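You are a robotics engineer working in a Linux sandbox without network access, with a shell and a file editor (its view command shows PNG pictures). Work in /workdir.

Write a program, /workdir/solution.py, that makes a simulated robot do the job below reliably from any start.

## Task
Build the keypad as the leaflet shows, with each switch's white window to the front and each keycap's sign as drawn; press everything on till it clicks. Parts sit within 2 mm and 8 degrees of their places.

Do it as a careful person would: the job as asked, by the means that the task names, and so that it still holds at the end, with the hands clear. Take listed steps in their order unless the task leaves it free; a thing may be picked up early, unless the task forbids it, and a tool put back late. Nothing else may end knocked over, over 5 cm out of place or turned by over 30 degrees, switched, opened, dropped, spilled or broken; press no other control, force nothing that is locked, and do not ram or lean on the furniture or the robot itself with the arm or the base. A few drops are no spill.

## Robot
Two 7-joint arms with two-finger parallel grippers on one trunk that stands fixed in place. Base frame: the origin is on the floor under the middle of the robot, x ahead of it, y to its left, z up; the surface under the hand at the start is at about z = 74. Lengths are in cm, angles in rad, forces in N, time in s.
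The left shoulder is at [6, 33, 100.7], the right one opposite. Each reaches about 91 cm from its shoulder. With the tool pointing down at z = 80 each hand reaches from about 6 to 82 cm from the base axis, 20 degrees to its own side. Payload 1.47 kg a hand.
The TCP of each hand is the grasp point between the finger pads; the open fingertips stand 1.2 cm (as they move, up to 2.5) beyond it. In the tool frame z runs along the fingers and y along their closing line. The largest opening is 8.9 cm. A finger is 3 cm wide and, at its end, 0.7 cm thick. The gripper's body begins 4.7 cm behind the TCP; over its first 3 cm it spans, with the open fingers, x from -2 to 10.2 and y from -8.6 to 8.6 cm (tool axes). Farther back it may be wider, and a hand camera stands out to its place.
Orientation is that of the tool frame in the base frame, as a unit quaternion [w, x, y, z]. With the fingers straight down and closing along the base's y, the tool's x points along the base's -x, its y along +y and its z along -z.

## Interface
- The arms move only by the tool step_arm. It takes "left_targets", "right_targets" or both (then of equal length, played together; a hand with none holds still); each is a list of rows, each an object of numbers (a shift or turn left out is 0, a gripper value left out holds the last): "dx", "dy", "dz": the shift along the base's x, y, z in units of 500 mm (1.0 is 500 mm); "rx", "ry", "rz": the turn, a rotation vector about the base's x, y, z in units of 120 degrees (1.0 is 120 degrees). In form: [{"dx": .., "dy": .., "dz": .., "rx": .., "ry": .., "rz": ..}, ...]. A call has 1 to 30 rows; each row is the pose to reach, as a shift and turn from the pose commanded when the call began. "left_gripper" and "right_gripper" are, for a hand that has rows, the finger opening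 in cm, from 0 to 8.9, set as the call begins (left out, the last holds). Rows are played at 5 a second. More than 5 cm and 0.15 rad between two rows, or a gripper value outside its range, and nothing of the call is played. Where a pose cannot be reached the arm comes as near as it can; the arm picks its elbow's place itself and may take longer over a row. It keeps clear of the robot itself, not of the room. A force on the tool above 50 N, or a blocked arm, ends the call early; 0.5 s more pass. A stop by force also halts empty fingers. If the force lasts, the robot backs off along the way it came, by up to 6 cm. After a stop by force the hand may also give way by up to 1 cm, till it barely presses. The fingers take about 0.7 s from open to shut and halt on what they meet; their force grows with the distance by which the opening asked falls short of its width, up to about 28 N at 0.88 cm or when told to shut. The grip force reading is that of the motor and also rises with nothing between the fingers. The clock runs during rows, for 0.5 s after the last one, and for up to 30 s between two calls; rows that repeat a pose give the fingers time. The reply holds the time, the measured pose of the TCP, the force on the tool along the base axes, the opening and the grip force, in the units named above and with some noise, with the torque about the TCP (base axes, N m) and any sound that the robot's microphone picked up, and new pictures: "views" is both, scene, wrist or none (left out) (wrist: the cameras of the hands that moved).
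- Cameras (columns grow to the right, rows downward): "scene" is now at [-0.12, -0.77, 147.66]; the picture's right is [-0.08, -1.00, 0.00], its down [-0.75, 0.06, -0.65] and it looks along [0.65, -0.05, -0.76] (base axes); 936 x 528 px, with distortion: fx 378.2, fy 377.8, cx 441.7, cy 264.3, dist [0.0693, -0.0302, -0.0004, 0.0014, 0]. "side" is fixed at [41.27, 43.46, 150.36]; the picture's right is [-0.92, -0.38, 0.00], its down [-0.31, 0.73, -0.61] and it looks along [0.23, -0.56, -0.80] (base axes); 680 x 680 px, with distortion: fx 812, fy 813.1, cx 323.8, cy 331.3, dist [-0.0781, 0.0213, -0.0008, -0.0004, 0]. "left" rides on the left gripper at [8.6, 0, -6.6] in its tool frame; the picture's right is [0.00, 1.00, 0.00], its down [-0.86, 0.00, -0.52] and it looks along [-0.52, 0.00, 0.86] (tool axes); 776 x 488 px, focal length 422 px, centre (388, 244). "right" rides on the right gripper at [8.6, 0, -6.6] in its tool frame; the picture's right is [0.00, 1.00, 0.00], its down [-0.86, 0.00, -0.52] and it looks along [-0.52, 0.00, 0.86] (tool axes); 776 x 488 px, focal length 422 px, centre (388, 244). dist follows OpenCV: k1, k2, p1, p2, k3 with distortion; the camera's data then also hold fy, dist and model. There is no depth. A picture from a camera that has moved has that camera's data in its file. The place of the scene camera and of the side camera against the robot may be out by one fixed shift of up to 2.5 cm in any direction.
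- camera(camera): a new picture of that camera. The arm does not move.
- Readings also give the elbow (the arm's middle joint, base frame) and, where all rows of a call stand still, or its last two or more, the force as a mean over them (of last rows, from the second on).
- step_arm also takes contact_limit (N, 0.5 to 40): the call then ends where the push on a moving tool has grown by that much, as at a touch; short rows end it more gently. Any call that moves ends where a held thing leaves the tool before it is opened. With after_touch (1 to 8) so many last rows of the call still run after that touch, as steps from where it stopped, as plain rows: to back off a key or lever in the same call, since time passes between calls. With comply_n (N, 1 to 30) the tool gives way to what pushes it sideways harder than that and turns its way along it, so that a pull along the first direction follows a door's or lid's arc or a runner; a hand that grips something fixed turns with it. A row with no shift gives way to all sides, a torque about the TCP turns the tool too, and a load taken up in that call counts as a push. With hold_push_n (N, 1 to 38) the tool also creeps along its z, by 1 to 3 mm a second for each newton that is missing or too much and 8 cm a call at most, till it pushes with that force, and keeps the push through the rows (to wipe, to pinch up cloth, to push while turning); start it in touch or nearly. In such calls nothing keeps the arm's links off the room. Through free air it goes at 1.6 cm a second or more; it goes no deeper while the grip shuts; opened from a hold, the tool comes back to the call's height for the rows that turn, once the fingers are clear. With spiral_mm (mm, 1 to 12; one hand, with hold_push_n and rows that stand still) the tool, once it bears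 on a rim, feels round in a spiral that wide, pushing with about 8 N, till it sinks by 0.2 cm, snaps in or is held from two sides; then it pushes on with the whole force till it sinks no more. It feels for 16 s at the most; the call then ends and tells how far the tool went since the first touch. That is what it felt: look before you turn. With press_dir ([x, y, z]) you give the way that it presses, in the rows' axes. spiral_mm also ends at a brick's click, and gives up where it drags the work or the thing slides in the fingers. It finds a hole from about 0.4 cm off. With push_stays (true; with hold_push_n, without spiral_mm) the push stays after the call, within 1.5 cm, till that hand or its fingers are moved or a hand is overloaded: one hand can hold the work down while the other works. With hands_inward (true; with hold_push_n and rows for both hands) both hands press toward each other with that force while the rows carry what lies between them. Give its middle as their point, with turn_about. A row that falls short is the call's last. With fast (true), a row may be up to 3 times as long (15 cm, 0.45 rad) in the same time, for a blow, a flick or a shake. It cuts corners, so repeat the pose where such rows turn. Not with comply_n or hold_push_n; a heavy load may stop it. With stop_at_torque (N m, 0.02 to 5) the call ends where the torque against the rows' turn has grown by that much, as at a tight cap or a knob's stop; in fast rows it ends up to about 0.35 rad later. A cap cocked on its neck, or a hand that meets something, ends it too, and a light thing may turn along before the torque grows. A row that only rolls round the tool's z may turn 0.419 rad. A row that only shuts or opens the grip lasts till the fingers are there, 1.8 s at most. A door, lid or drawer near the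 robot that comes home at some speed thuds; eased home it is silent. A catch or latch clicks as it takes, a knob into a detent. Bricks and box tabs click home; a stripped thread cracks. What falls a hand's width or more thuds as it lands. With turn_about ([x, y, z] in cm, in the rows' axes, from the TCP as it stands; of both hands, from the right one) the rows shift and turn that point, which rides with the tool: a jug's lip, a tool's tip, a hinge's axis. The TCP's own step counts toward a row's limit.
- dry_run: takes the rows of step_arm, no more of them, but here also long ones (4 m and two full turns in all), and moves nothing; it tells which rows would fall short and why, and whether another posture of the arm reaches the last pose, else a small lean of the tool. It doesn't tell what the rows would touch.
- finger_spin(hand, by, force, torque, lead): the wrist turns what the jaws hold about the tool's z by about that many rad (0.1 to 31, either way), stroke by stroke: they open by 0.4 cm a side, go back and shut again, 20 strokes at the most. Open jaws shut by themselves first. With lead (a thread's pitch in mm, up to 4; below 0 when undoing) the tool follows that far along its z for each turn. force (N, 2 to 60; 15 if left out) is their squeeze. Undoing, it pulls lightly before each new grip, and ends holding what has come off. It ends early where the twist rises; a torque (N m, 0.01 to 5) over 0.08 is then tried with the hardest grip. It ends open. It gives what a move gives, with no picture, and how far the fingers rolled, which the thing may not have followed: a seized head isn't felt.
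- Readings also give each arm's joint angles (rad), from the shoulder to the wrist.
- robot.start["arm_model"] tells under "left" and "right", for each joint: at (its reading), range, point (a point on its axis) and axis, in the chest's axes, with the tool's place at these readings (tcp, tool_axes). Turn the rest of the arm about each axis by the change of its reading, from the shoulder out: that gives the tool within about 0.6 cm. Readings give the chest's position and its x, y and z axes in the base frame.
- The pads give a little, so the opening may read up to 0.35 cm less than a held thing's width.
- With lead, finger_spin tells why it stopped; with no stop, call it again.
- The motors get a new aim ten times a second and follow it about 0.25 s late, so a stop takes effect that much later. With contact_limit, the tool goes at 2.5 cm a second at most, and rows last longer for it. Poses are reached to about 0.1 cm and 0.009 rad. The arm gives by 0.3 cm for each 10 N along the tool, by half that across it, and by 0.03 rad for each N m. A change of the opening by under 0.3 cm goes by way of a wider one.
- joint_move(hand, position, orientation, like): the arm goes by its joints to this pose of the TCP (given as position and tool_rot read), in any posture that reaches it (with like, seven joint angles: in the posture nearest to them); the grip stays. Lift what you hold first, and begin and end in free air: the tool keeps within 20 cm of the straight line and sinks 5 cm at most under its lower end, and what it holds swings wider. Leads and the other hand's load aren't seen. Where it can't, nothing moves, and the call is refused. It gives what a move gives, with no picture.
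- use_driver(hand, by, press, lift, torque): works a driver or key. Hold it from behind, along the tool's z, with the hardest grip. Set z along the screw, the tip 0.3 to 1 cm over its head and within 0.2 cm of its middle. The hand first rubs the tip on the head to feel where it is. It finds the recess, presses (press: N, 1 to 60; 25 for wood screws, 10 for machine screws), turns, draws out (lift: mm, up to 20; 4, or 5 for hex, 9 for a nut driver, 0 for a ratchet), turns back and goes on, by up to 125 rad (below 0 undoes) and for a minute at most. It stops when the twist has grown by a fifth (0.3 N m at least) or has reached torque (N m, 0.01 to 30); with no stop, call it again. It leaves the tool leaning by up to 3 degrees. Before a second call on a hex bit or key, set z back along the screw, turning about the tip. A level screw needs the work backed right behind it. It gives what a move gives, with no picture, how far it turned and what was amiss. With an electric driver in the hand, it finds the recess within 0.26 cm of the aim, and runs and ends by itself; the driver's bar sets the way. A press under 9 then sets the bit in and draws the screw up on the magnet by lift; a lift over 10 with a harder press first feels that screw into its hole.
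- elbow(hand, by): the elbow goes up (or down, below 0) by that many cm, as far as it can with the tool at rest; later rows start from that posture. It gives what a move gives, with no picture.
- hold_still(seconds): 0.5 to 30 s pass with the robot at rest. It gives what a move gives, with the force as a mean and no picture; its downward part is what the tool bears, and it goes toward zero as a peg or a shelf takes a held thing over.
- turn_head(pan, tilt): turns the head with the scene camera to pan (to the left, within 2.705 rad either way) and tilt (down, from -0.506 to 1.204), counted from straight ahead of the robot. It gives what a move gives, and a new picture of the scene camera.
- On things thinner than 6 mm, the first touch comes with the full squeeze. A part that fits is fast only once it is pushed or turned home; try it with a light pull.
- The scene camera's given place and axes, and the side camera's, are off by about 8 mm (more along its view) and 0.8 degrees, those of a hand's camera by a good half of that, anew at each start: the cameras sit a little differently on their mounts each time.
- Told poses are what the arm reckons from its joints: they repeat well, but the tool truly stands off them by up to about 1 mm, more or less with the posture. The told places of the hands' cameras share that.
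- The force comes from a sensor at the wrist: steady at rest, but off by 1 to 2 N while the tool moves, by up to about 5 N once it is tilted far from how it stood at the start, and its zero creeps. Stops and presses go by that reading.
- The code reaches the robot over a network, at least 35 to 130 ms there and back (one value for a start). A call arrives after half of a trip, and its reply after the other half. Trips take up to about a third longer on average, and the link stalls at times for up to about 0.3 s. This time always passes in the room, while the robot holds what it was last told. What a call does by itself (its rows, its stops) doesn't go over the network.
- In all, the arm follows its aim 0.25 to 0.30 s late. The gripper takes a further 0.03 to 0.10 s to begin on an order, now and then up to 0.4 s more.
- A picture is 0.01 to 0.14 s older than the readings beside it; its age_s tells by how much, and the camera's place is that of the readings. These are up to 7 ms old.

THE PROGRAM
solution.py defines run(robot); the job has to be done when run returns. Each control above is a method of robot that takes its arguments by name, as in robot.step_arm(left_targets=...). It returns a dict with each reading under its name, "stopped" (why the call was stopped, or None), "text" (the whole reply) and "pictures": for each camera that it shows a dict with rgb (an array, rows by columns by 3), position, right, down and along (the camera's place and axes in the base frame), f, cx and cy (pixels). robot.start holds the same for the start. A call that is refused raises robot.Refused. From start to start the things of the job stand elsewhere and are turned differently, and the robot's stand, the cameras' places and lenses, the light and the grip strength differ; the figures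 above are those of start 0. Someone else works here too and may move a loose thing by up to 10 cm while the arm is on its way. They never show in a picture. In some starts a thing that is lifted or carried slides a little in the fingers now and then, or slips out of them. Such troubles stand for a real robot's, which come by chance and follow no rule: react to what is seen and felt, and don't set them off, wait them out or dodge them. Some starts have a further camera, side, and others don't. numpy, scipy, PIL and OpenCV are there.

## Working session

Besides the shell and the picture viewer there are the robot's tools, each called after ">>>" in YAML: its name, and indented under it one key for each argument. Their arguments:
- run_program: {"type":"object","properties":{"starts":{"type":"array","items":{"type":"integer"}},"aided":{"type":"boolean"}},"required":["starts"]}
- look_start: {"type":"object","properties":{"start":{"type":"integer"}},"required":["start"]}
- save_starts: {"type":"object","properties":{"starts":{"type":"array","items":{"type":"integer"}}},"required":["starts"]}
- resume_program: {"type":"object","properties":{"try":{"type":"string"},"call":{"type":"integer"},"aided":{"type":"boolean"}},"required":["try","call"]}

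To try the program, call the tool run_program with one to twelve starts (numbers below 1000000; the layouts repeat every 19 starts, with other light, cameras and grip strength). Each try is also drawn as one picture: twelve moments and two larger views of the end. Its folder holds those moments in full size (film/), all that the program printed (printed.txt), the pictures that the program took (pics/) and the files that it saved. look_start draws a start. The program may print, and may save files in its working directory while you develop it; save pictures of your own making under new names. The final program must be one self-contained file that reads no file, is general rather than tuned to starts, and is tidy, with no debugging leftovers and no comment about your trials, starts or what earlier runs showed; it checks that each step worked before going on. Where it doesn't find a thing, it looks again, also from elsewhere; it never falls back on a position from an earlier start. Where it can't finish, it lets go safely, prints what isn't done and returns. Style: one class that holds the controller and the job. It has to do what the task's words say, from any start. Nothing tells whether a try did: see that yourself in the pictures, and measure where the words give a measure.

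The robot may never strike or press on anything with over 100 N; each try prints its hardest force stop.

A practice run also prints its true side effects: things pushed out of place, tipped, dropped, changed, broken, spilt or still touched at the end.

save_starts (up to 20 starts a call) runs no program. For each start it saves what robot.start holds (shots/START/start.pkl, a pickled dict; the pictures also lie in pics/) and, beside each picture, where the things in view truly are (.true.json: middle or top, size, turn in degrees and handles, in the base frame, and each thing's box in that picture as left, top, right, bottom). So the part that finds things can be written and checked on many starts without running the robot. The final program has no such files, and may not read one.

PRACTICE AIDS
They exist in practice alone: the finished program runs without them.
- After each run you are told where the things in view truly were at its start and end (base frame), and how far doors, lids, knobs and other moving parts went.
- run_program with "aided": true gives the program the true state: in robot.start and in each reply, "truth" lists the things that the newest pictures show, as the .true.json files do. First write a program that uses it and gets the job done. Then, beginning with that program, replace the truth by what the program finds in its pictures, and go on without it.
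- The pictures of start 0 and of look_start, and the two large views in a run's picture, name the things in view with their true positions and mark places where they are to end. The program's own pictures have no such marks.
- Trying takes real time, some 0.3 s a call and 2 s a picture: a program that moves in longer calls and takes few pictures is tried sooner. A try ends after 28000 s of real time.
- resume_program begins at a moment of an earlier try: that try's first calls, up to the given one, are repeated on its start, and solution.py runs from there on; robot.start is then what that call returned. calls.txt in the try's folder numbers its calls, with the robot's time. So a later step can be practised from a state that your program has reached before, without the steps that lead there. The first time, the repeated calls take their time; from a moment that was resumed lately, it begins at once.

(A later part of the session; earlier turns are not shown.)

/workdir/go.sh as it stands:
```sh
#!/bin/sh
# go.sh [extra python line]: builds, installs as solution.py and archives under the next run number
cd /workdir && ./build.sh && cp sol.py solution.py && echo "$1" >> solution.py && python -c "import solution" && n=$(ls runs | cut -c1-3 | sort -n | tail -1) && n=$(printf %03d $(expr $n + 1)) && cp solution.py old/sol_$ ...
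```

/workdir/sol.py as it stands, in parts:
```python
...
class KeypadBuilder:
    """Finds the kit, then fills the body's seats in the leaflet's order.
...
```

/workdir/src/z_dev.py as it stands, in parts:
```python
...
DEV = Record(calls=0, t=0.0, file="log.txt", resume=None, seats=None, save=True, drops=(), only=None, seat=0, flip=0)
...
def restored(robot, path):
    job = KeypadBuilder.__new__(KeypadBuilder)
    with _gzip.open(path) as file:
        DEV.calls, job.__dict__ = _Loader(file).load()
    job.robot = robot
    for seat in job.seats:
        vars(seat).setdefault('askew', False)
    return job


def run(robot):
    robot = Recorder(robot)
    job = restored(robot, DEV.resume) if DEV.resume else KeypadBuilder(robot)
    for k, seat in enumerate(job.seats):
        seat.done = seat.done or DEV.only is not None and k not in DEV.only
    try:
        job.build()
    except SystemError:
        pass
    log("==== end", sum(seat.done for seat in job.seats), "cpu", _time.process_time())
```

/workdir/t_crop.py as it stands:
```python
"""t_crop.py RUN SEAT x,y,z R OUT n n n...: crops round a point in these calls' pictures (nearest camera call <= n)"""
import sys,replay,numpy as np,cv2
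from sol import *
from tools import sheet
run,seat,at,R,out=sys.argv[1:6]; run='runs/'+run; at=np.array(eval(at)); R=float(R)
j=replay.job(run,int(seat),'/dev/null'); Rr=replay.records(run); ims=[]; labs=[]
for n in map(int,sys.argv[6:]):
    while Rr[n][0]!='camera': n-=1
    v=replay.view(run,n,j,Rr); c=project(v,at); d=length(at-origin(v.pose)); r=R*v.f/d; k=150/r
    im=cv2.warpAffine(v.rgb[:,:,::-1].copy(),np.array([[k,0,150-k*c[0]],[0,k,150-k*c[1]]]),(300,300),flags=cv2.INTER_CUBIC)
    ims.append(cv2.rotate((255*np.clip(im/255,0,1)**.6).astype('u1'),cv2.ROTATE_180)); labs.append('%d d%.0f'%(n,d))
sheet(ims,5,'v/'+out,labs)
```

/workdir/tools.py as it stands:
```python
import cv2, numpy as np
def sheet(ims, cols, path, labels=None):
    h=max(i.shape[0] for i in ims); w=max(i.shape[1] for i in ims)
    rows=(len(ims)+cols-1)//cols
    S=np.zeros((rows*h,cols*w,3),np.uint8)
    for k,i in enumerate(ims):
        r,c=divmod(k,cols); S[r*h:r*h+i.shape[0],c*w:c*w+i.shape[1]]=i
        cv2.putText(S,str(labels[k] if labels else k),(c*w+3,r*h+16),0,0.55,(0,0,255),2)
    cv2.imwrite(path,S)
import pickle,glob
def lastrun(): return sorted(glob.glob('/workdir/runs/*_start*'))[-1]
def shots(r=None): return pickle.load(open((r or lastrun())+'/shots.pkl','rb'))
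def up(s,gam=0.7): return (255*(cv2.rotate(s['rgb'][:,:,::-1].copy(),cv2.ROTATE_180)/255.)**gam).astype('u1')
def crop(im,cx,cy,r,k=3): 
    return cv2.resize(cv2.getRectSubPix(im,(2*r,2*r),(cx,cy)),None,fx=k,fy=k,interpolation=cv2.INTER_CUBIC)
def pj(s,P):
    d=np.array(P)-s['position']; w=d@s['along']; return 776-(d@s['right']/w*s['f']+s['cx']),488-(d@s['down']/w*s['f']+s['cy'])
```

```bash
cd /workdir && python - <<'E'
s=open('src/z_dev.py').read()
s=s.replace("    job.robot = robot\n","    job.robot, job.state = robot, {**job.state, **robot.start}\n")
s=s.replace("    job = restored(robot, DEV.resume) if DEV.resume else KeypadBuilder(robot)\n","""    if robot.start["t"] > 0:
        job, DEV.drops, DEV.seats = restored(robot, DEV.resume), (), DEV.until
    else:
        job = KeypadBuilder(robot)
""")
open('src/z_dev.py','w').write(s)
E
sed -n '255,262p' runs/014_start10/calls.txt | cut -c1-150; ./go.sh 'DEV.drops=[2,6,8,10,13,15,17]; DEV.flip=70; TIME_LIMIT=1800; DEV.resume="/workdir/runs/014_start10/state09.pkl"; DEV.until=11'
```

```text
255 361.3 s step_arm
256 362.1 s step_arm
257 363.1 s step_arm
258 364.2 s step_arm
259 369.3 s step_arm
260 373.1 s step_arm
261 373.1 s camera
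262 374.4 s step_arm
next run 015
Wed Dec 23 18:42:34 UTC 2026
```

>>> resume_program:
  try: "014_start10"
  call: 260

```text
start 10: the program ran to its end; ended at 443 s after 33 calls; force stops 0; side effects: none; picture: runs/015_start10/film.png
truly, at the start (base frame, cm): key switch middle [66.7, 18.5, 75.8], turned -90.0 degrees; key switch middle [66.7, 15.3, 75.8], turned 0.0 degrees; key switch middle [66.7, 12.1, 75.8], turned -90.0 degrees; key switch middle [66.7, 8.9, 75.8], turned -90.0 degrees; key switch middle [60.7, 18.5, 75.8], turned -180.0 degrees; key switch middle [60.7, 15.3, 75.8], turned -90.0 degrees; key switch middle [60.7, 12.1, 75.8], turned 0.0 degrees; key switch middle [60.7, 8.9, 75.8], turned -90.0 degrees; blue screen middle [67.9, 26.3, 75.0], turned -61.0 degrees; blue keycap middle [62.7, -23.2, 75.2], turned -86.0 degrees; green keycap middle [58.9, -22.3, 75.2], turned -96.0 degrees; purple keycap middle [67.7, -19.0, 75.2], turned -10.0 degrees; red keycap middle [59.4, -14.2, 75.2], turned 139.0 degrees; white keycap middle [63.7, -13.1, 75.2], turned 29.0 degrees; yellow keycap middle [67.7, -14.8, 75.2], turned -174.0 degrees; orange keycap middle [57.7, -19.0, 75.2], turned -83.0 degrees
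truly, at the end (base frame, cm): key switch middle [64.9, -2.4, 76.5], turned -90.0 degrees; key switch middle [60.9, -2.4, 76.5], turned -90.0 degrees; key switch middle [64.9, -0.3, 76.5], turned -90.0 degrees; key switch middle [60.9, -0.3, 76.5], turned -90.0 degrees; key switch middle [60.9, -4.5, 76.5], turned -90.0 degrees; key switch middle [64.9, -4.5, 76.5], turned -90.0 degrees; key switch middle [64.9, 1.8, 76.5], turned -90.0 degrees; key switch middle [60.9, 1.8, 76.5], turned -90.0 degrees; blue screen middle [68.8, -1.3, 76.6], turned -89.0 degrees; blue keycap middle [62.7, -23.2, 75.2], turned -86.0 degrees; green keycap middle [58.9, -22.3, 75.2], turned -96.0 degrees; purple keycap middle [67.7, -19.0, 75.2], turned -10.0 degrees; red keycap middle [64.9, -4.5, 77.5], turned -90.0 degrees; white keycap middle [63.7, -13.1, 75.2], turned 29.0 degrees; yellow keycap middle [67.7, -14.8, 75.2], turned -174.0 degrees; orange keycap middle [57.7, -19.0, 75.2], turned -83.0 degrees
```

>>> run_program:
  starts: [18,3,5,16]

```text
start 18: the program ran to its end; ended at 1933 s after 1536 calls; force stops 6, the hardest at 56 N; side effects: none; picture: runs/016_start18/film.png
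truly, at the start (base frame, cm): key switch middle [61.7, 8.5, 75.8], turned -90.0 degrees; key switch middle [61.7, 5.3, 75.8], turned 0.0 degrees; key switch middle [61.7, 2.1, 75.8], turned -90.0 degrees; key switch middle [61.7, -1.1, 75.8], turned -90.0 degrees; key switch middle [55.7, 8.5, 75.8], turned -180.0 degrees; key switch middle [55.7, 5.3, 75.8], turned -90.0 degrees; key switch middle [55.7, 2.1, 75.8], turned 0.0 degrees; key switch middle [55.7, -1.1, 75.8], turned -90.0 degrees; blue screen middle [70.4, -1.8, 75.3], turned -110.0 degrees; blue keycap middle [57.7, -33.2, 75.2], turned -86.0 degrees; green keycap middle [51.6, -33.2, 75.2], turned -178.0 degrees; purple keycap middle [62.7, -29.0, 75.2], turned -10.0 degrees; red keycap middle [51.5, -24.1, 75.2], turned 123.0 degrees; white keycap middle [57.7, -24.8, 75.2], turned -95.0 degrees; yellow keycap middle [62.7, -24.8, 75.2], turned -174.0 degrees; orange keycap middle [51.1, -29.5, 75.2], turned 58.0 degrees
truly, at the end (base frame, cm): key switch middle [49.9, -11.3, 76.5], turned -75.0 degrees; key switch middle [53.3, -8.3, 76.7], turned 13.0 degrees; key switch middle [48.9, -7.2, 76.5], turned -76.0 degrees; key switch middle [52.7, -6.2, 76.5], turned -75.0 degrees; key switch middle [49.4, -9.3, 76.5], turned -76.0 degrees; key switch middle [53.8, -10.3, 76.5], turned -76.0 degrees; key switch middle [54.3, -12.3, 76.5], turned -76.0 degrees; key switch middle [50.4, -13.3, 76.5], turned -76.0 degrees; blue screen middle [57.3, -8.3, 76.6], turned -76.0 degrees; blue keycap middle [57.6, -33.2, 75.2], turned -86.0 degrees; green keycap middle [53.1, -7.8, 77.5], turned -77.0 degrees; purple keycap middle [53.8, -10.3, 77.5], turned -76.0 degrees; red keycap middle [54.3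, -12.3, 77.5], turned -75.0 degrees; white keycap middle [57.6, -24.8, 75.2], turned -95.0 degrees; yellow keycap middle [62.6, -24.8, 75.2], turned -174.0 degrees; orange keycap middle [51.0, -29.5, 75.2], turned 58.0 degrees
the part slipped out of the fingers; looking again
step_arm was refused: row 1 steps farther than a row can; nothing moved; looking again
the place for the switch is not where it was; looking again
step_arm was refused: row 1 steps farther than a row can; nothing moved; looking again
the switch would not go in; looking again
the place for the switch is not where it was; looking again
the part slipped out of the fingers; looking again
the part slipped out of the fingers; looking again
the place for the red keycap is not where it was; looking again
the part slipped out of the fingers; looking again
the green keycap would not go in; looking again
the green keycap would not go in; looking again
the green keycap would not go in; looking again
the green keycap would not go in; looking again
the green keycap could not be fitted
Not in place: green keycap, blue keycap, pink keycap, orange keycap, yellow keycap, white keycap, knob, knob

start 3: the program ran to its end; ended at 1700 s after 911 calls; force stops 0; side effects: none; picture: runs/016_start3/film.png
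truly, at the start (base frame, cm): key switch middle [61.7, 13.5, 75.8], turned -90.0 degrees; key switch middle [61.7, 10.3, 75.8], turned 0.0 degrees; key switch middle [61.7, 7.1, 75.8], turned -90.0 degrees; key switch middle [61.7, 3.9, 75.8], turned -90.0 degrees; key switch middle [55.7, 13.5, 75.8], turned -180.0 degrees; key switch middle [55.7, 10.3, 75.8], turned -90.0 degrees; key switch middle [55.7, 7.1, 75.8], turned 0.0 degrees; key switch middle [55.7, 3.9, 75.8], turned -90.0 degrees; blue screen middle [43.0, -12.9, 75.0], turned -101.0 degrees; blue keycap middle [57.7, -28.2, 75.2], turned -86.0 degrees; green keycap middle [52.7, -28.2, 75.2], turned -98.0 degrees; purple keycap middle [62.7, -24.0, 75.2], turned -10.0 degrees; red keycap middle [51.6, -17.9, 75.2], turned -25.0 degrees; white keycap middle [57.7, -19.8, 75.2], turned -95.0 degrees; yellow keycap middle [62.7, -19.8, 75.2], turned -174.0 degrees; orange keycap middle [52.7, -24.0, 75.2], turned -83.0 degrees
truly, at the end (base frame, cm): key switch middle [59.8, -5.3, 76.5], turned -89.0 degrees; key switch middle [55.8, -3.2, 76.5], turned -90.0 degrees; key switch middle [55.9, -9.5, 76.5], turned -89.0 degrees; key switch middle [55.8, -7.4, 76.5], turned -90.0 degrees; key switch middle [55.8, -5.3, 76.5], turned -90.0 degrees; key switch middle [59.9, -9.5, 76.5], turned -89.0 degrees; key switch middle [59.8, -3.2, 76.5], turned -90.0 degrees; key switch middle [59.8, -7.4, 76.5], turned -90.0 degrees; blue screen middle [63.7, -6.3, 76.6], turned -89.0 degrees; blue keycap middle [59.8, -3.2, 77.5], turned -90.0 degrees; green keycap middle [59.8, -5.3, 77.5], turned -90.0 degrees; purple keycap middle [59.8, -7.4, 77.5], turned -90.0 degrees; red keycap middle [59.9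, -9.5, 77.5], turned -90.0 degrees; white keycap middle [55.8, -3.2, 77.5], turned -90.0 degrees; yellow keycap middle [55.8, -5.3, 77.5], turned -90.0 degrees; orange keycap middle [55.8, -7.4, 77.5], turned -90.0 degrees
the part slipped out of the fingers; looking again
the part slipped out of the fingers; looking again
the fingers did not close properly on the switch; looking again
the part slipped out of the fingers; looking again
the part slipped out of the fingers; looking again
the part slipped out of the fingers; looking again
the part slipped out of the fingers; looking again
the part slipped out of the fingers; looking again
The keypad is built.

start 5: the program ran to its end; ended at 1029 s after 660 calls; force stops 0; side effects: none; picture: runs/016_start5/film.png
truly, at the start (base frame, cm): key switch middle [61.7, 8.5, 75.8], turned -90.0 degrees; key switch middle [61.7, 5.3, 75.8], turned 0.0 degrees; key switch middle [61.7, 2.1, 75.8], turned -90.0 degrees; key switch middle [61.7, -1.1, 75.8], turned -90.0 degrees; key switch middle [55.7, 8.5, 75.8], turned -180.0 degrees; key switch middle [55.7, 5.3, 75.8], turned -90.0 degrees; key switch middle [55.7, 2.1, 75.8], turned 0.0 degrees; key switch middle [55.7, -1.1, 75.8], turned -90.0 degrees; blue screen middle [75.4, 10.3, 75.3], turned -4.0 degrees; blue keycap middle [57.7, -33.2, 75.2], turned -86.0 degrees; green keycap middle [52.7, -33.2, 75.2], turned -98.0 degrees; purple keycap middle [62.7, -29.0, 75.2], turned -10.0 degrees; red keycap middle [53.4, -23.8, 75.2], turned -111.0 degrees; white keycap middle [57.7, -24.8, 75.2], turned -95.0 degrees; yellow keycap middle [62.7, -24.8, 75.2], turned -174.0 degrees; orange keycap middle [52.7, -29.0, 75.2], turned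 -83.0 degrees
truly, at the end (base frame, cm): key switch middle [56.0, -14.6, 76.5], turned -90.0 degrees; key switch middle [59.9, -8.3, 76.5], turned -89.0 degrees; key switch middle [60.0, -14.6, 76.5], turned -90.0 degrees; key switch middle [55.9, -8.3, 76.5], turned -90.0 degrees; key switch middle [55.9, -10.4, 76.5], turned -89.0 degrees; key switch middle [59.9, -12.5, 76.5], turned -90.0 degrees; key switch middle [55.9, -12.5, 76.5], turned -90.0 degrees; key switch middle [59.9, -10.4, 76.5], turned -90.0 degrees; blue screen middle [63.8, -11.4, 76.6], turned -89.0 degrees; blue keycap middle [59.9, -8.3, 77.5], turned -89.0 degrees; green keycap middle [59.9, -10.4, 77.5], turned -89.0 degrees; purple keycap middle [59.9, -12.5, 77.5], turned -89.0 degrees; red keycap middle [60.0, -14.6, 77.5], turned -89.0 degrees; white keycap middle [55.9, -8.3, 77.5], turned -90.0 degrees; yellow keycap middle [55.9, -10.4, 77.5], turned -89.0 degrees; orange keycap middle [55.9, -12.5, 77.5], turned -89.0 degrees
the part slipped out of the fingers; looking again
the part slipped out of the fingers; looking again
the part slipped out of the fingers; looking again
the part slipped out of the fingers; looking again
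the part slipped out of the fingers; looking again
the part slipped out of the fingers; looking again
the part slipped out of the fingers; looking again
the part slipped out of the fingers; looking again
The keypad is built.

start 16: the program ran to its end; ended at 1884 s after 942 calls; force stops 0; side effects: none; picture: runs/016_start16/film.png
truly, at the start (base frame, cm): key switch middle [71.7, 18.5, 75.8], turned -90.0 degrees; key switch middle [71.7, 15.3, 75.8], turned 0.0 degrees; key switch middle [71.7, 12.1, 75.8], turned -90.0 degrees; key switch middle [71.7, 8.9, 75.8], turned -90.0 degrees; key switch middle [65.7, 18.5, 75.8], turned -180.0 degrees; key switch middle [65.7, 15.3, 75.8], turned -90.0 degrees; key switch middle [65.7, 12.1, 75.8], turned 0.0 degrees; key switch middle [65.7, 8.9, 75.8], turned -90.0 degrees; blue screen middle [76.1, 12.2, 75.3], turned -157.0 degrees; blue keycap middle [67.7, -23.2, 75.2], turned -86.0 degrees; green keycap middle [62.7, -23.2, 75.2], turned -98.0 degrees; purple keycap middle [72.7, -19.0, 75.2], turned -10.0 degrees; red keycap middle [61.5, -13.0, 75.2], turned 151.0 degrees; white keycap middle [67.7, -14.8, 75.2], turned -95.0 degrees; yellow keycap middle [73.8, -13.7, 75.2], turned -112.0 degrees; orange keycap middle [62.5, -17.9, 75.2], turned -72.0 degrees
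truly, at the end (base frame, cm): key switch middle [69.8, -0.3, 76.5], turned -89.0 degrees; key switch middle [69.8, 1.8, 76.5], turned -90.0 degrees; key switch middle [65.8, -2.4, 76.5], turned -90.0 degrees; key switch middle [65.8, -4.5, 76.5], turned -90.0 degrees; key switch middle [65.8, -0.3, 76.5], turned -90.0 degrees; key switch middle [69.8, -4.5, 76.5], turned -90.0 degrees; key switch middle [65.8, 1.8, 76.5], turned -90.0 degrees; key switch middle [69.8, -2.4, 76.5], turned -89.0 degrees; blue screen middle [73.7, -1.3, 76.6], turned -90.0 degrees; blue keycap middle [69.8, 1.8, 77.5], turned -90.0 degrees; green keycap middle [69.8, -0.3, 77.5], turned -90.0 degrees; purple keycap middle [69.8, -2.4, 77.5], turned -90.0 degrees; red keycap middle [69.8, -4.5, 77.5], turned -90.0 degrees; white keycap middle [65.8, 1.8, 77.5], turned -90.0 degrees; yellow keycap middle [65.8, -0.3, 77.5], turned -91.0 degrees; orange keycap middle [65.8, -2.4, 77.5], turned -90.0 degrees
the part slipped out of the fingers; looking again
the part slipped out of the fingers; looking again
the part slipped out of the fingers; looking again
the part slipped out of the fingers; looking again
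the part slipped out of the fingers; looking again
the part slipped out of the fingers; looking again
the part slipped out of the fingers; looking again
the fingers did not close properly on the knob; looking again
the fingers did not close properly on the knob; looking again
the fingers did not close properly on the knob; looking again
the knob could not be fitted
Not in place: knob, knob
```

```bash
cd /workdir; sed -n '1,330p' runs/016_start18/log.txt | grep -v "settle\|noticed.* 1 \[\|eased\| press .*\] $" | cut -c1-200 | head -190
```

```text
  18   14.8 body 0.85 [59.70 -13.21 76.16 0.000 0.000 -0.008]
  23   27.4 calibrated left [-0.03 -0.21 0.14 0.002 0.000 -0.004] [59.74 -12.98 76.34 0.000 0.000 -0.000] [0.81 0.77 0.84 0.85 0.86 0.79 0.85 0.83]
  28   37.9 calibrated right [-0.03 -0.55 0.48 0.003 0.006 -0.004] [59.66 -13.07 76.15 -0.000 0.000 -0.004] [0.93 0.92 0.87 0.89 0.86 0.84 0.84 0.80]
  28   37.9 fixture 0.76 [58.79 3.74 75.69 0.000 0.000 3.14]
  28   37.9 fixture 0.91 [69.36 6.01 75.45 0.000 0.000 0.005]
  28   37.9    noticed screen 0.86 0 [70.35 -1.95 75.00 -0.095 -0.43 -0.35]
  28   37.9 ==== seat 0 cpu 36.75
  28   37.9 plan switch left cost 1.26 from [61.58 -1.24 75.69] 0.02 to [59.91 -8.22 76.25] 0.00 leans 0.02 0.00 own 0.81
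  31   71.7    follow tray [0.02 -0.00 0.03 0.000 0.002 0.003] 0.58
  31   71.7    seen 0.85 [0.16 0.15 -0.00 -0.001 0.001 -0.035]
  36   77.2    gripped 1.36 [-0.20 -0.30 -0.10] [-0.06 -0.04 0.03 0.001 -0.004 -0.008]
  39   80.1    in hand 0.72 [-0.00 -0.01 0.02 -0.003 -0.004 -0.001] w 1.36
  39   80.1    follow body [0.04 0.00 0.10 0.000 0.000 0.002] 0.78
  45   85.5       NOTE heard: snap
  45   85.5       press [0.05 0.02 0.03 0.000 -0.003 -0.000] [0.20 0.30 5.20] CLICK
  47   87.3       let go [-0.05 0.02 -0.15 0.004 0.005 -0.000] [-0.40 0.10 1.00] 2.22
  48   88.5 ==== seat 1 cpu 37.74
  48   88.5 plan switch right cost 1.44 from [61.80 2.15 75.73] 0.02 to [59.94 -10.32 76.35] 0.00 leans 0.02 0.00 own 0.87
  51   95.3    follow tray [-0.10 -0.15 -0.31 -0.001 0.000 -0.007] 0.66
  51   95.3    seen 0.88 [-0.00 0.00 -0.01 0.000 0.001 0.037]
  51   95.3 plan switch right cost 1.44 from [61.74 8.38 75.42] 0.02 to [59.94 -10.32 76.35] 0.00 leans 0.02 0.00 own 0.87
  53   97.2    follow tray [0.00 0.00 0.01 -0.001 0.000 0.003] 0.65
  53   97.2    seen 0.89 [-0.00 0.00 -0.01 0.001 0.002 0.015]
  56  100.8    gripped 1.40 [-1.10 0.10 0.40] [-0.04 0.04 -0.04 0.002 0.004 -0.000]
  59  104.7    in hand 0.92 [-0.06 -0.01 -0.03 0.004 0.000 -0.001] w 1.40
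  59  104.7    follow body [-0.04 -0.08 -0.19 -0.001 0.001 -0.006] 0.81
  65  110.2       NOTE heard: snap
  65  110.2       press [-0.11 -0.05 0.02 0.001 -0.005 0.000] [-0.90 -0.20 5.20] CLICK
  67  112.1       let go [-0.02 -0.05 0.01 -0.002 -0.003 0.000] [-0.40 -0.10 0.30] 2.26
  68  113.3 ==== seat 2 cpu 39.17
  68  113.3 plan switch right cost 1.44 from [55.55 -1.38 75.43] 0.02 to [59.90 -12.50 76.15] 0.00 leans 0.02 0.00 own 0.87
  70  115.0    follow tray [0.11 -0.05 -0.03 -0.000 0.001 -0.006] 0.64
  70  115.0    seen 0.88 [0.11 0.12 0.01 0.000 0.002 -0.010]
  73  118.7    gripped 1.40 [-1.10 0.00 0.60] [-0.07 0.04 -0.04 0.001 0.006 -0.000]
  75  121.8 FORCED DROP switch [59.93 -12.44 78.93]
  77  124.6 TROUBLE the part slipped out of the fingers
  80  128.9    follow body [-0.04 0.03 0.01 -0.000 0.000 0.001] 0.88
  80  128.9    follow tray [-0.03 0.15 -0.03 0.000 0.000 -0.000] 0.79
  80  128.9    follow tray [-0.20 -0.19 -0.04 -0.000 0.000 -0.007] 0.98
  80  128.9    noticed switch 0.65 0 [59.76 -12.29 77.05 -0.80 -2.03 1.42]
  82  136.8    follow body [-0.00 -0.05 0.02 -0.000 0.000 -0.001] 0.73
  84  140.8    follow body [0.04 0.01 -0.02 -0.000 0.001 0.000] 0.79
  86  144.9    follow body [0.02 -0.00 0.05 0.001 0.000 0.001] 0.72
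  86  144.9    examined switch 0.43 3 [60.15 -11.02 76.89] was [59.69 -12.36 77.01] tilt 80.44
  89  162.9    follow body [-0.07 0.04 -0.03 -0.000 0.000 0.000] 0.90
  89  162.9    follow tray [-0.02 -0.01 0.02 0.000 0.000 0.000] 0.76
  89  162.9    follow tray [0.03 0.04 -0.01 -0.000 0.000 -0.002] 0.98
  89  162.9    noticed switch 0.48 0 [59.75 -12.34 77.00 -0.83 -1.97 1.37]
  91  170.4    follow body [0.04 -0.02 -0.00 -0.001 0.001 -0.001] 0.73
  93  174.4    follow body [0.02 -0.02 0.01 0.000 0.001 0.001] 0.78
  95  178.4    follow body [0.02 -0.01 0.04 0.001 -0.000 0.000] 0.74
  95  178.4    follow tray [0.03 -0.02 0.15 0.000 0.000 -0.001] 0.79
  95  178.4    examined switch 0.51 3 [59.92 -12.41 76.45] was [59.67 -12.41 76.97] tilt 112.10
  95  178.4 shove right switch [60.00 -12.36 76.49] [1.55 -0.41 0.00] [-0.17 0.04 -0.98] [57.55 -11.78 79.63]
  99  203.5       NOTE stopped in row 4 (right hand): the force on the tool changed by as much as was asked; the commanded pose now lies on the row's line, as far along as the tool got
 102  206.2    follow body [-0.09 0.06 -0.05 -0.000 0.000 -0.000] 0.83
 102  206.2    follow tray [-0.06 0.01 -0.12 -0.000 0.000 0.000] 0.87
 102  206.2    follow tray [-0.01 0.01 -0.02 -0.000 0.000 -0.001] 0.92
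 102  206.2    noticed switch 0.42 0 [59.79 -12.30 76.99 -0.81 -1.97 1.52]
 104  212.8    follow body [0.05 -0.04 -0.03 -0.001 0.001 -0.001] 0.72
 106  216.9    follow body [0.03 -0.02 0.02 0.000 0.001 0.001] 0.78
 108  221.0    follow body [0.01 0.01 0.03 0.001 -0.000 0.001] 0.73
 108  221.0    follow tray [0.06 -0.02 0.11 0.000 0.000 0.000] 0.78
 108  221.0    examined switch 0.48 3 [59.94 -12.46 76.42] was [59.71 -12.37 76.96] tilt 104.08
 108  221.0 plan switch right cost 1.73 from [55.78 5.30 75.51] 0.06 to [59.93 -12.50 76.21] 0.00 leans 0.06 0.00 own 0.87
 110  235.8    follow tray [-0.07 -0.13 -0.05 0.001 0.000 0.000] 0.76
 110  235.8    seen 0.84 [0.00 0.00 -0.01 -0.000 0.000 -0.001]
 114  240.3    gripped 1.40 [-0.40 0.30 0.70] [-0.03 0.03 0.03 -0.002 -0.000 0.004]
 117  244.2    in hand 0.72 [-0.06 0.00 -0.05 0.001 -0.007 -0.000] w 1.40
 117  244.2    follow body [-0.03 -0.01 -0.01 0.001 -0.000 -0.001] 0.81
 122  248.3    in hand 0.79 [-0.06 0.00 -0.06 -0.017 -0.004 0.000] w 1.40
 122  248.3    follow body [-0.01 0.01 0.01 0.001 -0.000 0.000] 0.81
 127  252.0    in hand 0.81 [-0.05 -0.00 -0.03 -0.010 -0.021 0.000] w 1.40
 127  252.0    follow body [0.02 -0.02 -0.00 0.001 -0.000 0.000] 0.79
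 128  253.2       NOTE stops so far: 1, the hardest at 54 N
 128  253.2       NOTE stopped in row 2 (right hand): the force on the tool passed its limit at 54 N (the readings are from after the stop); the commanded pose is now the measured one
 129  254.1       NOTE stops so far: 1, the hardest at 54 N
 130  254.9       NOTE stops so far: 1, the hardest at 54 N
 131  255.7       NOTE stops so far: 1, the hardest at 54 N
 132  256.5       NOTE stops so far: 1, the hardest at 54 N
 133  257.4       NOTE stops so far: 1, the hardest at 54 N
 134  258.2       NOTE stops so far: 1, the hardest at 54 N
 135  259.0       NOTE stops so far: 1, the hardest at 54 N
 136  259.9       NOTE stops so far: 1, the hardest at 54 N
 137  260.7       NOTE stops so far: 1, the hardest at 54 N
 138  261.5       NOTE stops so far: 1, the hardest at 54 N
 139  262.3       NOTE stops so far: 1, the hardest at 54 N
 140  263.2       NOTE stops so far: 1, the hardest at 54 N
 141  264.0       NOTE stops so far: 1, the hardest at 54 N
 142  264.8       NOTE stops so far: 1, the hardest at 54 N
 143  265.6       NOTE stops so far: 1, the hardest at 54 N
 144  266.5       NOTE stops so far: 1, the hardest at 54 N
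 145  267.5       NOTE stops so far: 2, the hardest at 55 N
 145  267.5       NOTE stopped in row 1 (right hand): the force on the tool passed its limit at 55 N (the readings are from after the stop); the commanded pose is now the measured one
 146  268.3       NOTE stops so far: 2, the hardest at 55 N
 147  269.1       NOTE stops so far: 2, the hardest at 55 N
 148  270.0       NOTE stops so far: 2, the hardest at 55 N
 149  270.8       NOTE stops so far: 2, the hardest at 55 N
 150  271.6       NOTE stops so far: 2, the hardest at 55 N
 151  272.5       NOTE stops so far: 2, the hardest at 55 N
 152  273.3       NOTE stops so far: 2, the hardest at 55 N
 153  274.1       NOTE stops so far: 2, the hardest at 55 N
 154  274.9       NOTE stops so far: 2, the hardest at 55 N
 155  275.8       NOTE stops so far: 2, the hardest at 55 N
 156  276.6       NOTE stops so far: 2, the hardest at 55 N
 157  277.4       NOTE stops so far: 2, the hardest at 55 N
 158  278.2       NOTE stops so far: 2, the hardest at 55 N
 159  278.2 TROUBLE step_arm was refused: row 1 steps farther than a row can; nothing moved
 160  279.6       NOTE stops so far: 2, the hardest at 55 N
 161  284.6       NOTE stops so far: 2, the hardest at 55 N
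 162  287.5       NOTE stops so far: 2, the hardest at 55 N
 163  287.5    follow tray [0.02 0.10 -0.08 0.000 0.000 -0.000] 0.82
 164  294.3       NOTE stops so far: 2, the hardest at 55 N
 165  294.3    in hand 0.82 [0.12 0.00 0.15 0.000 0.023 0.000] w 1.40
 165  294.3    follow tray [-0.08 -0.04 0.04 -0.000 0.001 0.000] 0.71
 166  295.4       NOTE stops so far: 2, the hardest at 55 N
 167  296.3       NOTE stops so far: 2, the hardest at 55 N
 168  297.1       NOTE stops so far: 2, the hardest at 55 N
 169  297.9       NOTE stops so far: 2, the hardest at 55 N
 170  298.8       NOTE stops so far: 2, the hardest at 55 N
 171  299.6       NOTE stops so far: 2, the hardest at 55 N
 172  300.4       NOTE stops so far: 2, the hardest at 55 N
 173  302.3       NOTE stops so far: 2, the hardest at 55 N
 173  302.3       let go [-0.00 0.03 -0.00 0.004 0.001 0.002] [-0.30 0.30 0.60] 2.26
 174  303.5       NOTE stops so far: 2, the hardest at 55 N
 174  303.5 plan switch right cost 4.36 from [57.19 -9.65 76.21] 0.01 to [59.91 -12.53 76.21] 0.00 leans 22.00 22.00 own 1.78
 175  307.3       NOTE stops so far: 2, the hardest at 55 N
 176  307.3    seen 0.87 [0.01 0.03 0.00 -0.000 -0.001 0.014]
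 177  308.4       NOTE stops so far: 2, the hardest at 55 N
 178  309.8       NOTE stops so far: 2, the hardest at 55 N
 179  310.6       NOTE stops so far: 2, the hardest at 55 N
 180  311.6       NOTE stops so far: 2, the hardest at 55 N
 180  311.6    gripped 1.40 [-0.50 0.50 0.60] [-0.06 -0.03 0.01 0.001 -0.000 0.002]
 181  312.9       NOTE stops so far: 2, the hardest at 55 N
 182  314.5       NOTE heard: pop
 182  314.5       NOTE stops so far: 2, the hardest at 55 N
 183  314.5    in hand 0.63 [-0.06 -0.01 -0.05 -0.002 -0.005 -0.001] w 1.40
 183  314.5    follow body [-1.60 1.65 -0.02 -0.000 0.000 0.22] 0.25
 183  314.5 TROUBLE the place for the switch is not where it was
 184  316.1       NOTE stops so far: 2, the hardest at 55 N
 185  317.6       NOTE stops so far: 2, the hardest at 55 N
 186  317.6    follow body [-1.98 1.57 -0.02 -0.000 0.000 0.15] 0.68
 187  321.9       NOTE stops so far: 2, the hardest at 55 N
 187  321.9 plan switch right cost 1.42 from [55.63 2.03 75.43] 0.02 to [57.84 -10.93 76.19] 0.00 leans 0.02 0.00 own 0.87
 188  323.9       NOTE stops so far: 2, the hardest at 55 N
 189  323.9    follow tray [-0.02 -0.03 0.03 -0.000 0.001 0.000] 0.74
 189  323.9    seen 0.87 [0.03 -0.01 -0.00 -0.002 0.001 0.013]
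 190  325.0       NOTE stops so far: 2, the hardest at 55 N
 191  326.2       NOTE stops so far: 2, the hardest at 55 N
 192  327.2       NOTE stops so far: 2, the hardest at 55 N
 192  327.2    gripped 1.40 [-0.30 0.20 0.50] [-0.04 0.03 0.06 0.006 0.005 -0.002]
 193  328.5       NOTE stops so far: 2, the hardest at 55 N
 194  332.1       NOTE stops so far: 2, the hardest at 55 N
 195  332.1    in hand 0.93 [-0.00 -0.01 -0.00 0.007 0.006 -0.001] w 1.40
 195  332.1    follow body [0.03 -0.05 -0.00 -0.001 0.001 -0.002] 0.64
 196  333.3       NOTE stops so far: 2, the hardest at 55 N
 197  334.2       NOTE stops so far: 2, the hardest at 55 N
 198  335.0       NOTE stops so far: 2, the hardest at 55 N
 199  335.8       NOTE stops so far: 2, the hardest at 55 N
 200  335.8    in hand 0.90 [-0.02 -0.01 -0.00 0.020 -0.000 -0.002] w 1.40
 200  335.8    follow body [-0.00 -0.02 0.00 -0.001 0.001 -0.000] 0.64
 201  337.1       NOTE stops so far: 2, the hardest at 55 N
 202  338.0       NOTE stops so far: 2, the hardest at 55 N
 203  338.8       NOTE stops so far: 2, the hardest at 55 N
 204  339.6       NOTE stops so far: 2, the hardest at 55 N
 205  339.6    in hand 0.91 [-0.05 0.00 -0.08 -0.002 0.004 0.000] w 1.40
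 205  339.6    follow body [0.02 -0.01 -0.02 -0.001 0.001 -0.000] 0.65
 206  340.9       NOTE stops so far: 2, the hardest at 55 N
 207  341.7       NOTE stops so far: 2, the hardest at 55 N
 208  342.5       NOTE stops so far: 2, the hardest at 55 N
 209  343.4       NOTE stops so far: 2, the hardest at 55 N
 210  343.4    in hand 0.88 [-0.01 -0.00 -0.03 -0.008 -0.005 0.001] w 1.40
 210  343.4    follow body [0.00 0.02 0.00 -0.001 0.001 0.000] 0.66
 211  344.7       NOTE stops so far: 3, the hardest at 55 N
 211  344.7       NOTE stopped in row 2 (right hand): the force on the tool passed its limit at 55 N (the readings are from after the stop); the commanded pose is now the measured one
 212  345.5       NOTE stops so far: 3, the hardest at 55 N
 213  346.3       NOTE stops so far: 3, the hardest at 55 N
 214  347.1       NOTE stops so far: 3, the hardest at 55 N
 215  348.0       NOTE stops so far: 3, the hardest at 55 N
 216  348.8       NOTE stops so far: 3, the hardest at 55 N
 217  349.6       NOTE stops so far: 3, the hardest at 55 N
 218  350.5       NOTE stops so far: 3, the hardest at 55 N
 219  351.3       NOTE stops so far: 3, the hardest at 55 N
 220  352.1       NOTE stops so far: 3, the hardest at 55 N
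 221  352.9       NOTE stops so far: 3, the hardest at 55 N
 222  353.8       NOTE stops so far: 3, the hardest at 55 N
 223  354.6       NOTE stops so far: 3, the hardest at 55 N
 224  355.4       NOTE stops so far: 3, the hardest at 55 N
 225  356.2       NOTE stops so far: 3, the hardest at 55 N
 226  357.1       NOTE stops so far: 3, the hardest at 55 N
```

View /workdir/runs/016_start18/film.png

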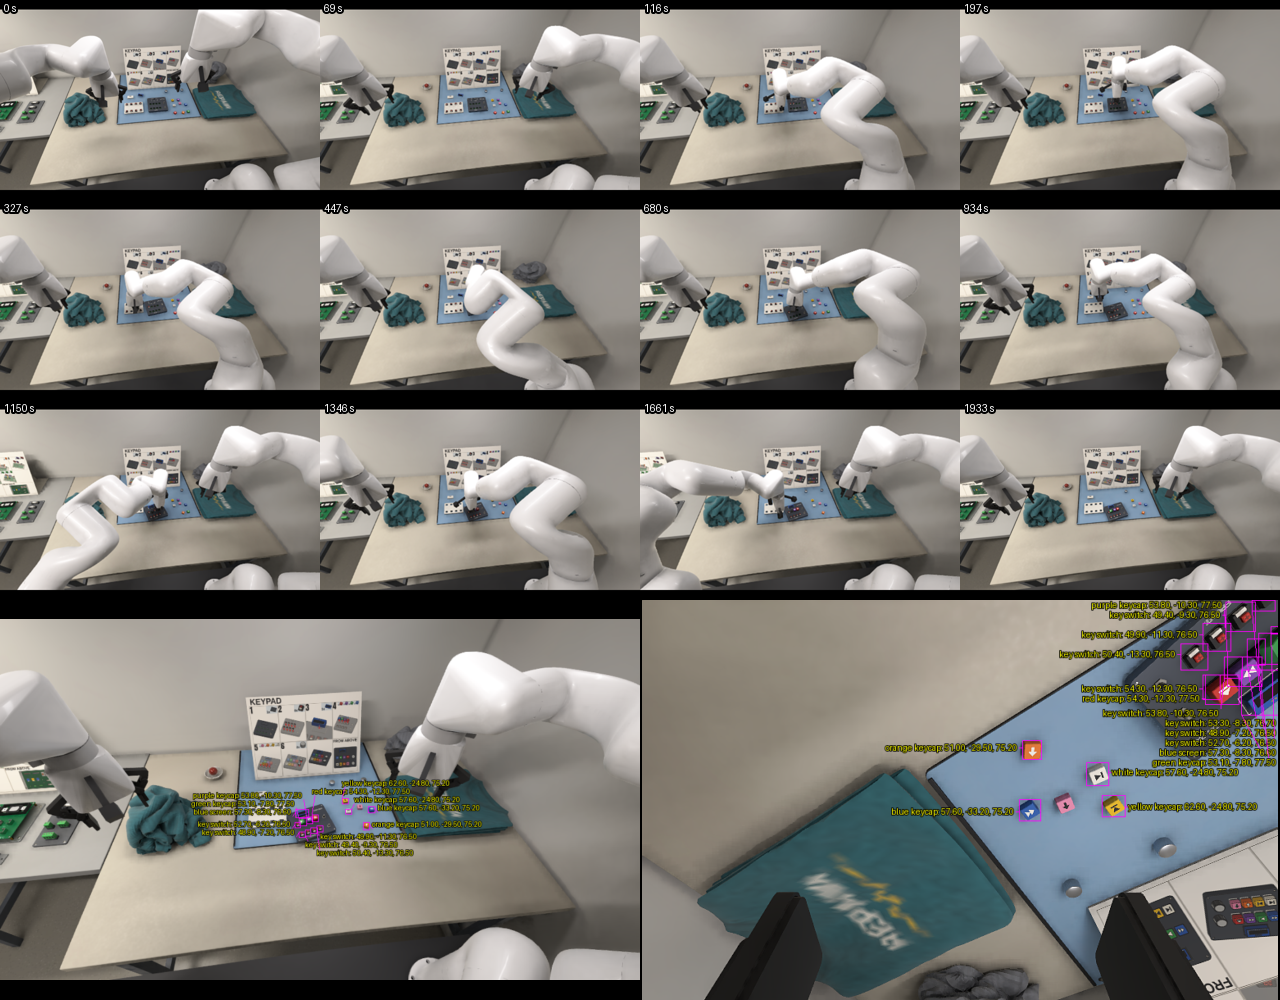

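```bash
cd /workdir && grep -v "stops so far" runs/016_start18/log.txt > /tmp/l18.txt; sed -n '/^ 117 /,/^ 147 /p' /tmp/l18.txt | cut -c1-150; export OMP_NUM_THREADS=1;  python t_crop.py 016_start18 2 59.9,-12.4,76.8 2.5 c10.png 80 82 84 86 89 104 106 108 117 163
```

```text
 117  244.2    in hand 0.72 [-0.06 0.00 -0.05 0.001 -0.007 -0.000] w 1.40
 117  244.2    follow body [-0.03 -0.01 -0.01 0.001 -0.000 -0.001] 0.81
 118  245.6       press [0.32 -0.08 1.81 0.009 -0.009 -0.003] [-1.20 -0.90 13.00] 
 119  246.4       eased [0.37 -0.06 1.77 0.009 -0.007 -0.003] [0.30 -0.60 12.70] [0.00 0.00 0.00]
 122  248.3    in hand 0.79 [-0.06 0.00 -0.06 -0.017 -0.004 0.000] w 1.40
 122  248.3    follow body [-0.01 0.01 0.01 0.001 -0.000 0.000] 0.81
 123  249.5       press [0.20 0.03 1.68 0.005 0.003 -0.001] [-2.80 -1.00 11.70] 
 124  250.4       eased [0.21 0.06 1.67 0.005 0.003 -0.001] [-2.30 -0.50 11.60] [0.00 0.00 0.00]
 127  252.0    in hand 0.81 [-0.05 -0.00 -0.03 -0.010 -0.021 0.000] w 1.40
 127  252.0    follow body [0.02 -0.02 -0.00 0.001 -0.000 0.000] 0.79
 128  253.2       NOTE stopped in row 2 (right hand): the force on the tool passed its limit at 54 N (the readings are from after the stop); the comma
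 128  253.2       press [0.47 0.10 1.83 0.011 -0.008 -0.001] [-11.80 0.10 -39.90] 
 129  254.1       press [0.23 0.04 1.90 0.014 -0.020 -0.001] [-7.40 0.50 -38.20] 
 130  254.9       press [0.09 -0.01 1.89 0.014 -0.028 -0.003] [-5.10 0.10 -36.20] 
 131  255.7       press [-0.01 -0.04 1.89 0.015 -0.035 -0.005] [-3.20 -0.70 -33.00] 
 132  256.5       press [-0.12 -0.07 1.83 0.015 -0.035 -0.005] [-4.60 -1.30 -29.00] 
 133  257.4       press [-0.27 -0.16 1.76 0.017 -0.040 -0.006] [-4.00 -1.60 -27.20] 
 134  258.2       press [-0.49 -0.24 1.69 0.020 -0.037 -0.006] [-7.30 -1.80 -21.30] 
 135  259.0       press [-1.18 -0.55 0.82 0.011 -0.028 -0.009] [-8.60 -3.20 -32.60] 
 136  259.9       press [-1.52 -0.47 0.66 0.015 -0.032 -0.006] [-6.40 -1.50 -29.50] 
 137  260.7       press [-1.69 -0.41 0.65 0.018 -0.035 -0.003] [-5.80 -0.20 -27.10] 
 138  261.5       press [-1.90 -0.40 0.64 0.021 -0.038 -0.003] [-5.60 0.50 -23.50] 
 139  262.3       press [-2.08 -0.38 0.63 0.021 -0.041 -0.005] [-6.60 0.50 -18.60] 
 140  263.2       press [-2.31 -0.32 0.63 0.022 -0.045 -0.004] [-5.00 -0.10 -16.00] 
 141  264.0       press [-2.47 -0.28 0.62 0.025 -0.045 -0.004] [-6.40 -0.50 -12.40] 
 142  264.8       press [-2.67 -0.28 0.61 0.028 -0.051 -0.007] [-6.90 0.20 -7.10] 
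 143  265.6       press [-2.90 -0.28 0.51 0.028 -0.054 -0.007] [-5.60 0.00 -6.10] 
 144  266.5       press [-3.11 -0.25 0.57 0.031 -0.057 -0.007] [-7.40 -0.20 0.40] 
 145  267.5       NOTE stopped in row 1 (right hand): the force on the tool passed its limit at 55 N (the readings are from after the stop); the comma
 145  267.5       press [-3.29 -0.23 0.65 0.034 -0.057 -0.004] [-14.00 0.20 -39.80] 
 146  268.3       press [-3.89 -0.27 0.39 0.034 -0.059 -0.007] [-11.10 0.30 -39.70] 
 147  269.1       press [-4.13 -0.26 0.41 0.032 -0.069 -0.008] [-8.20 0.20 -38.30] 
```

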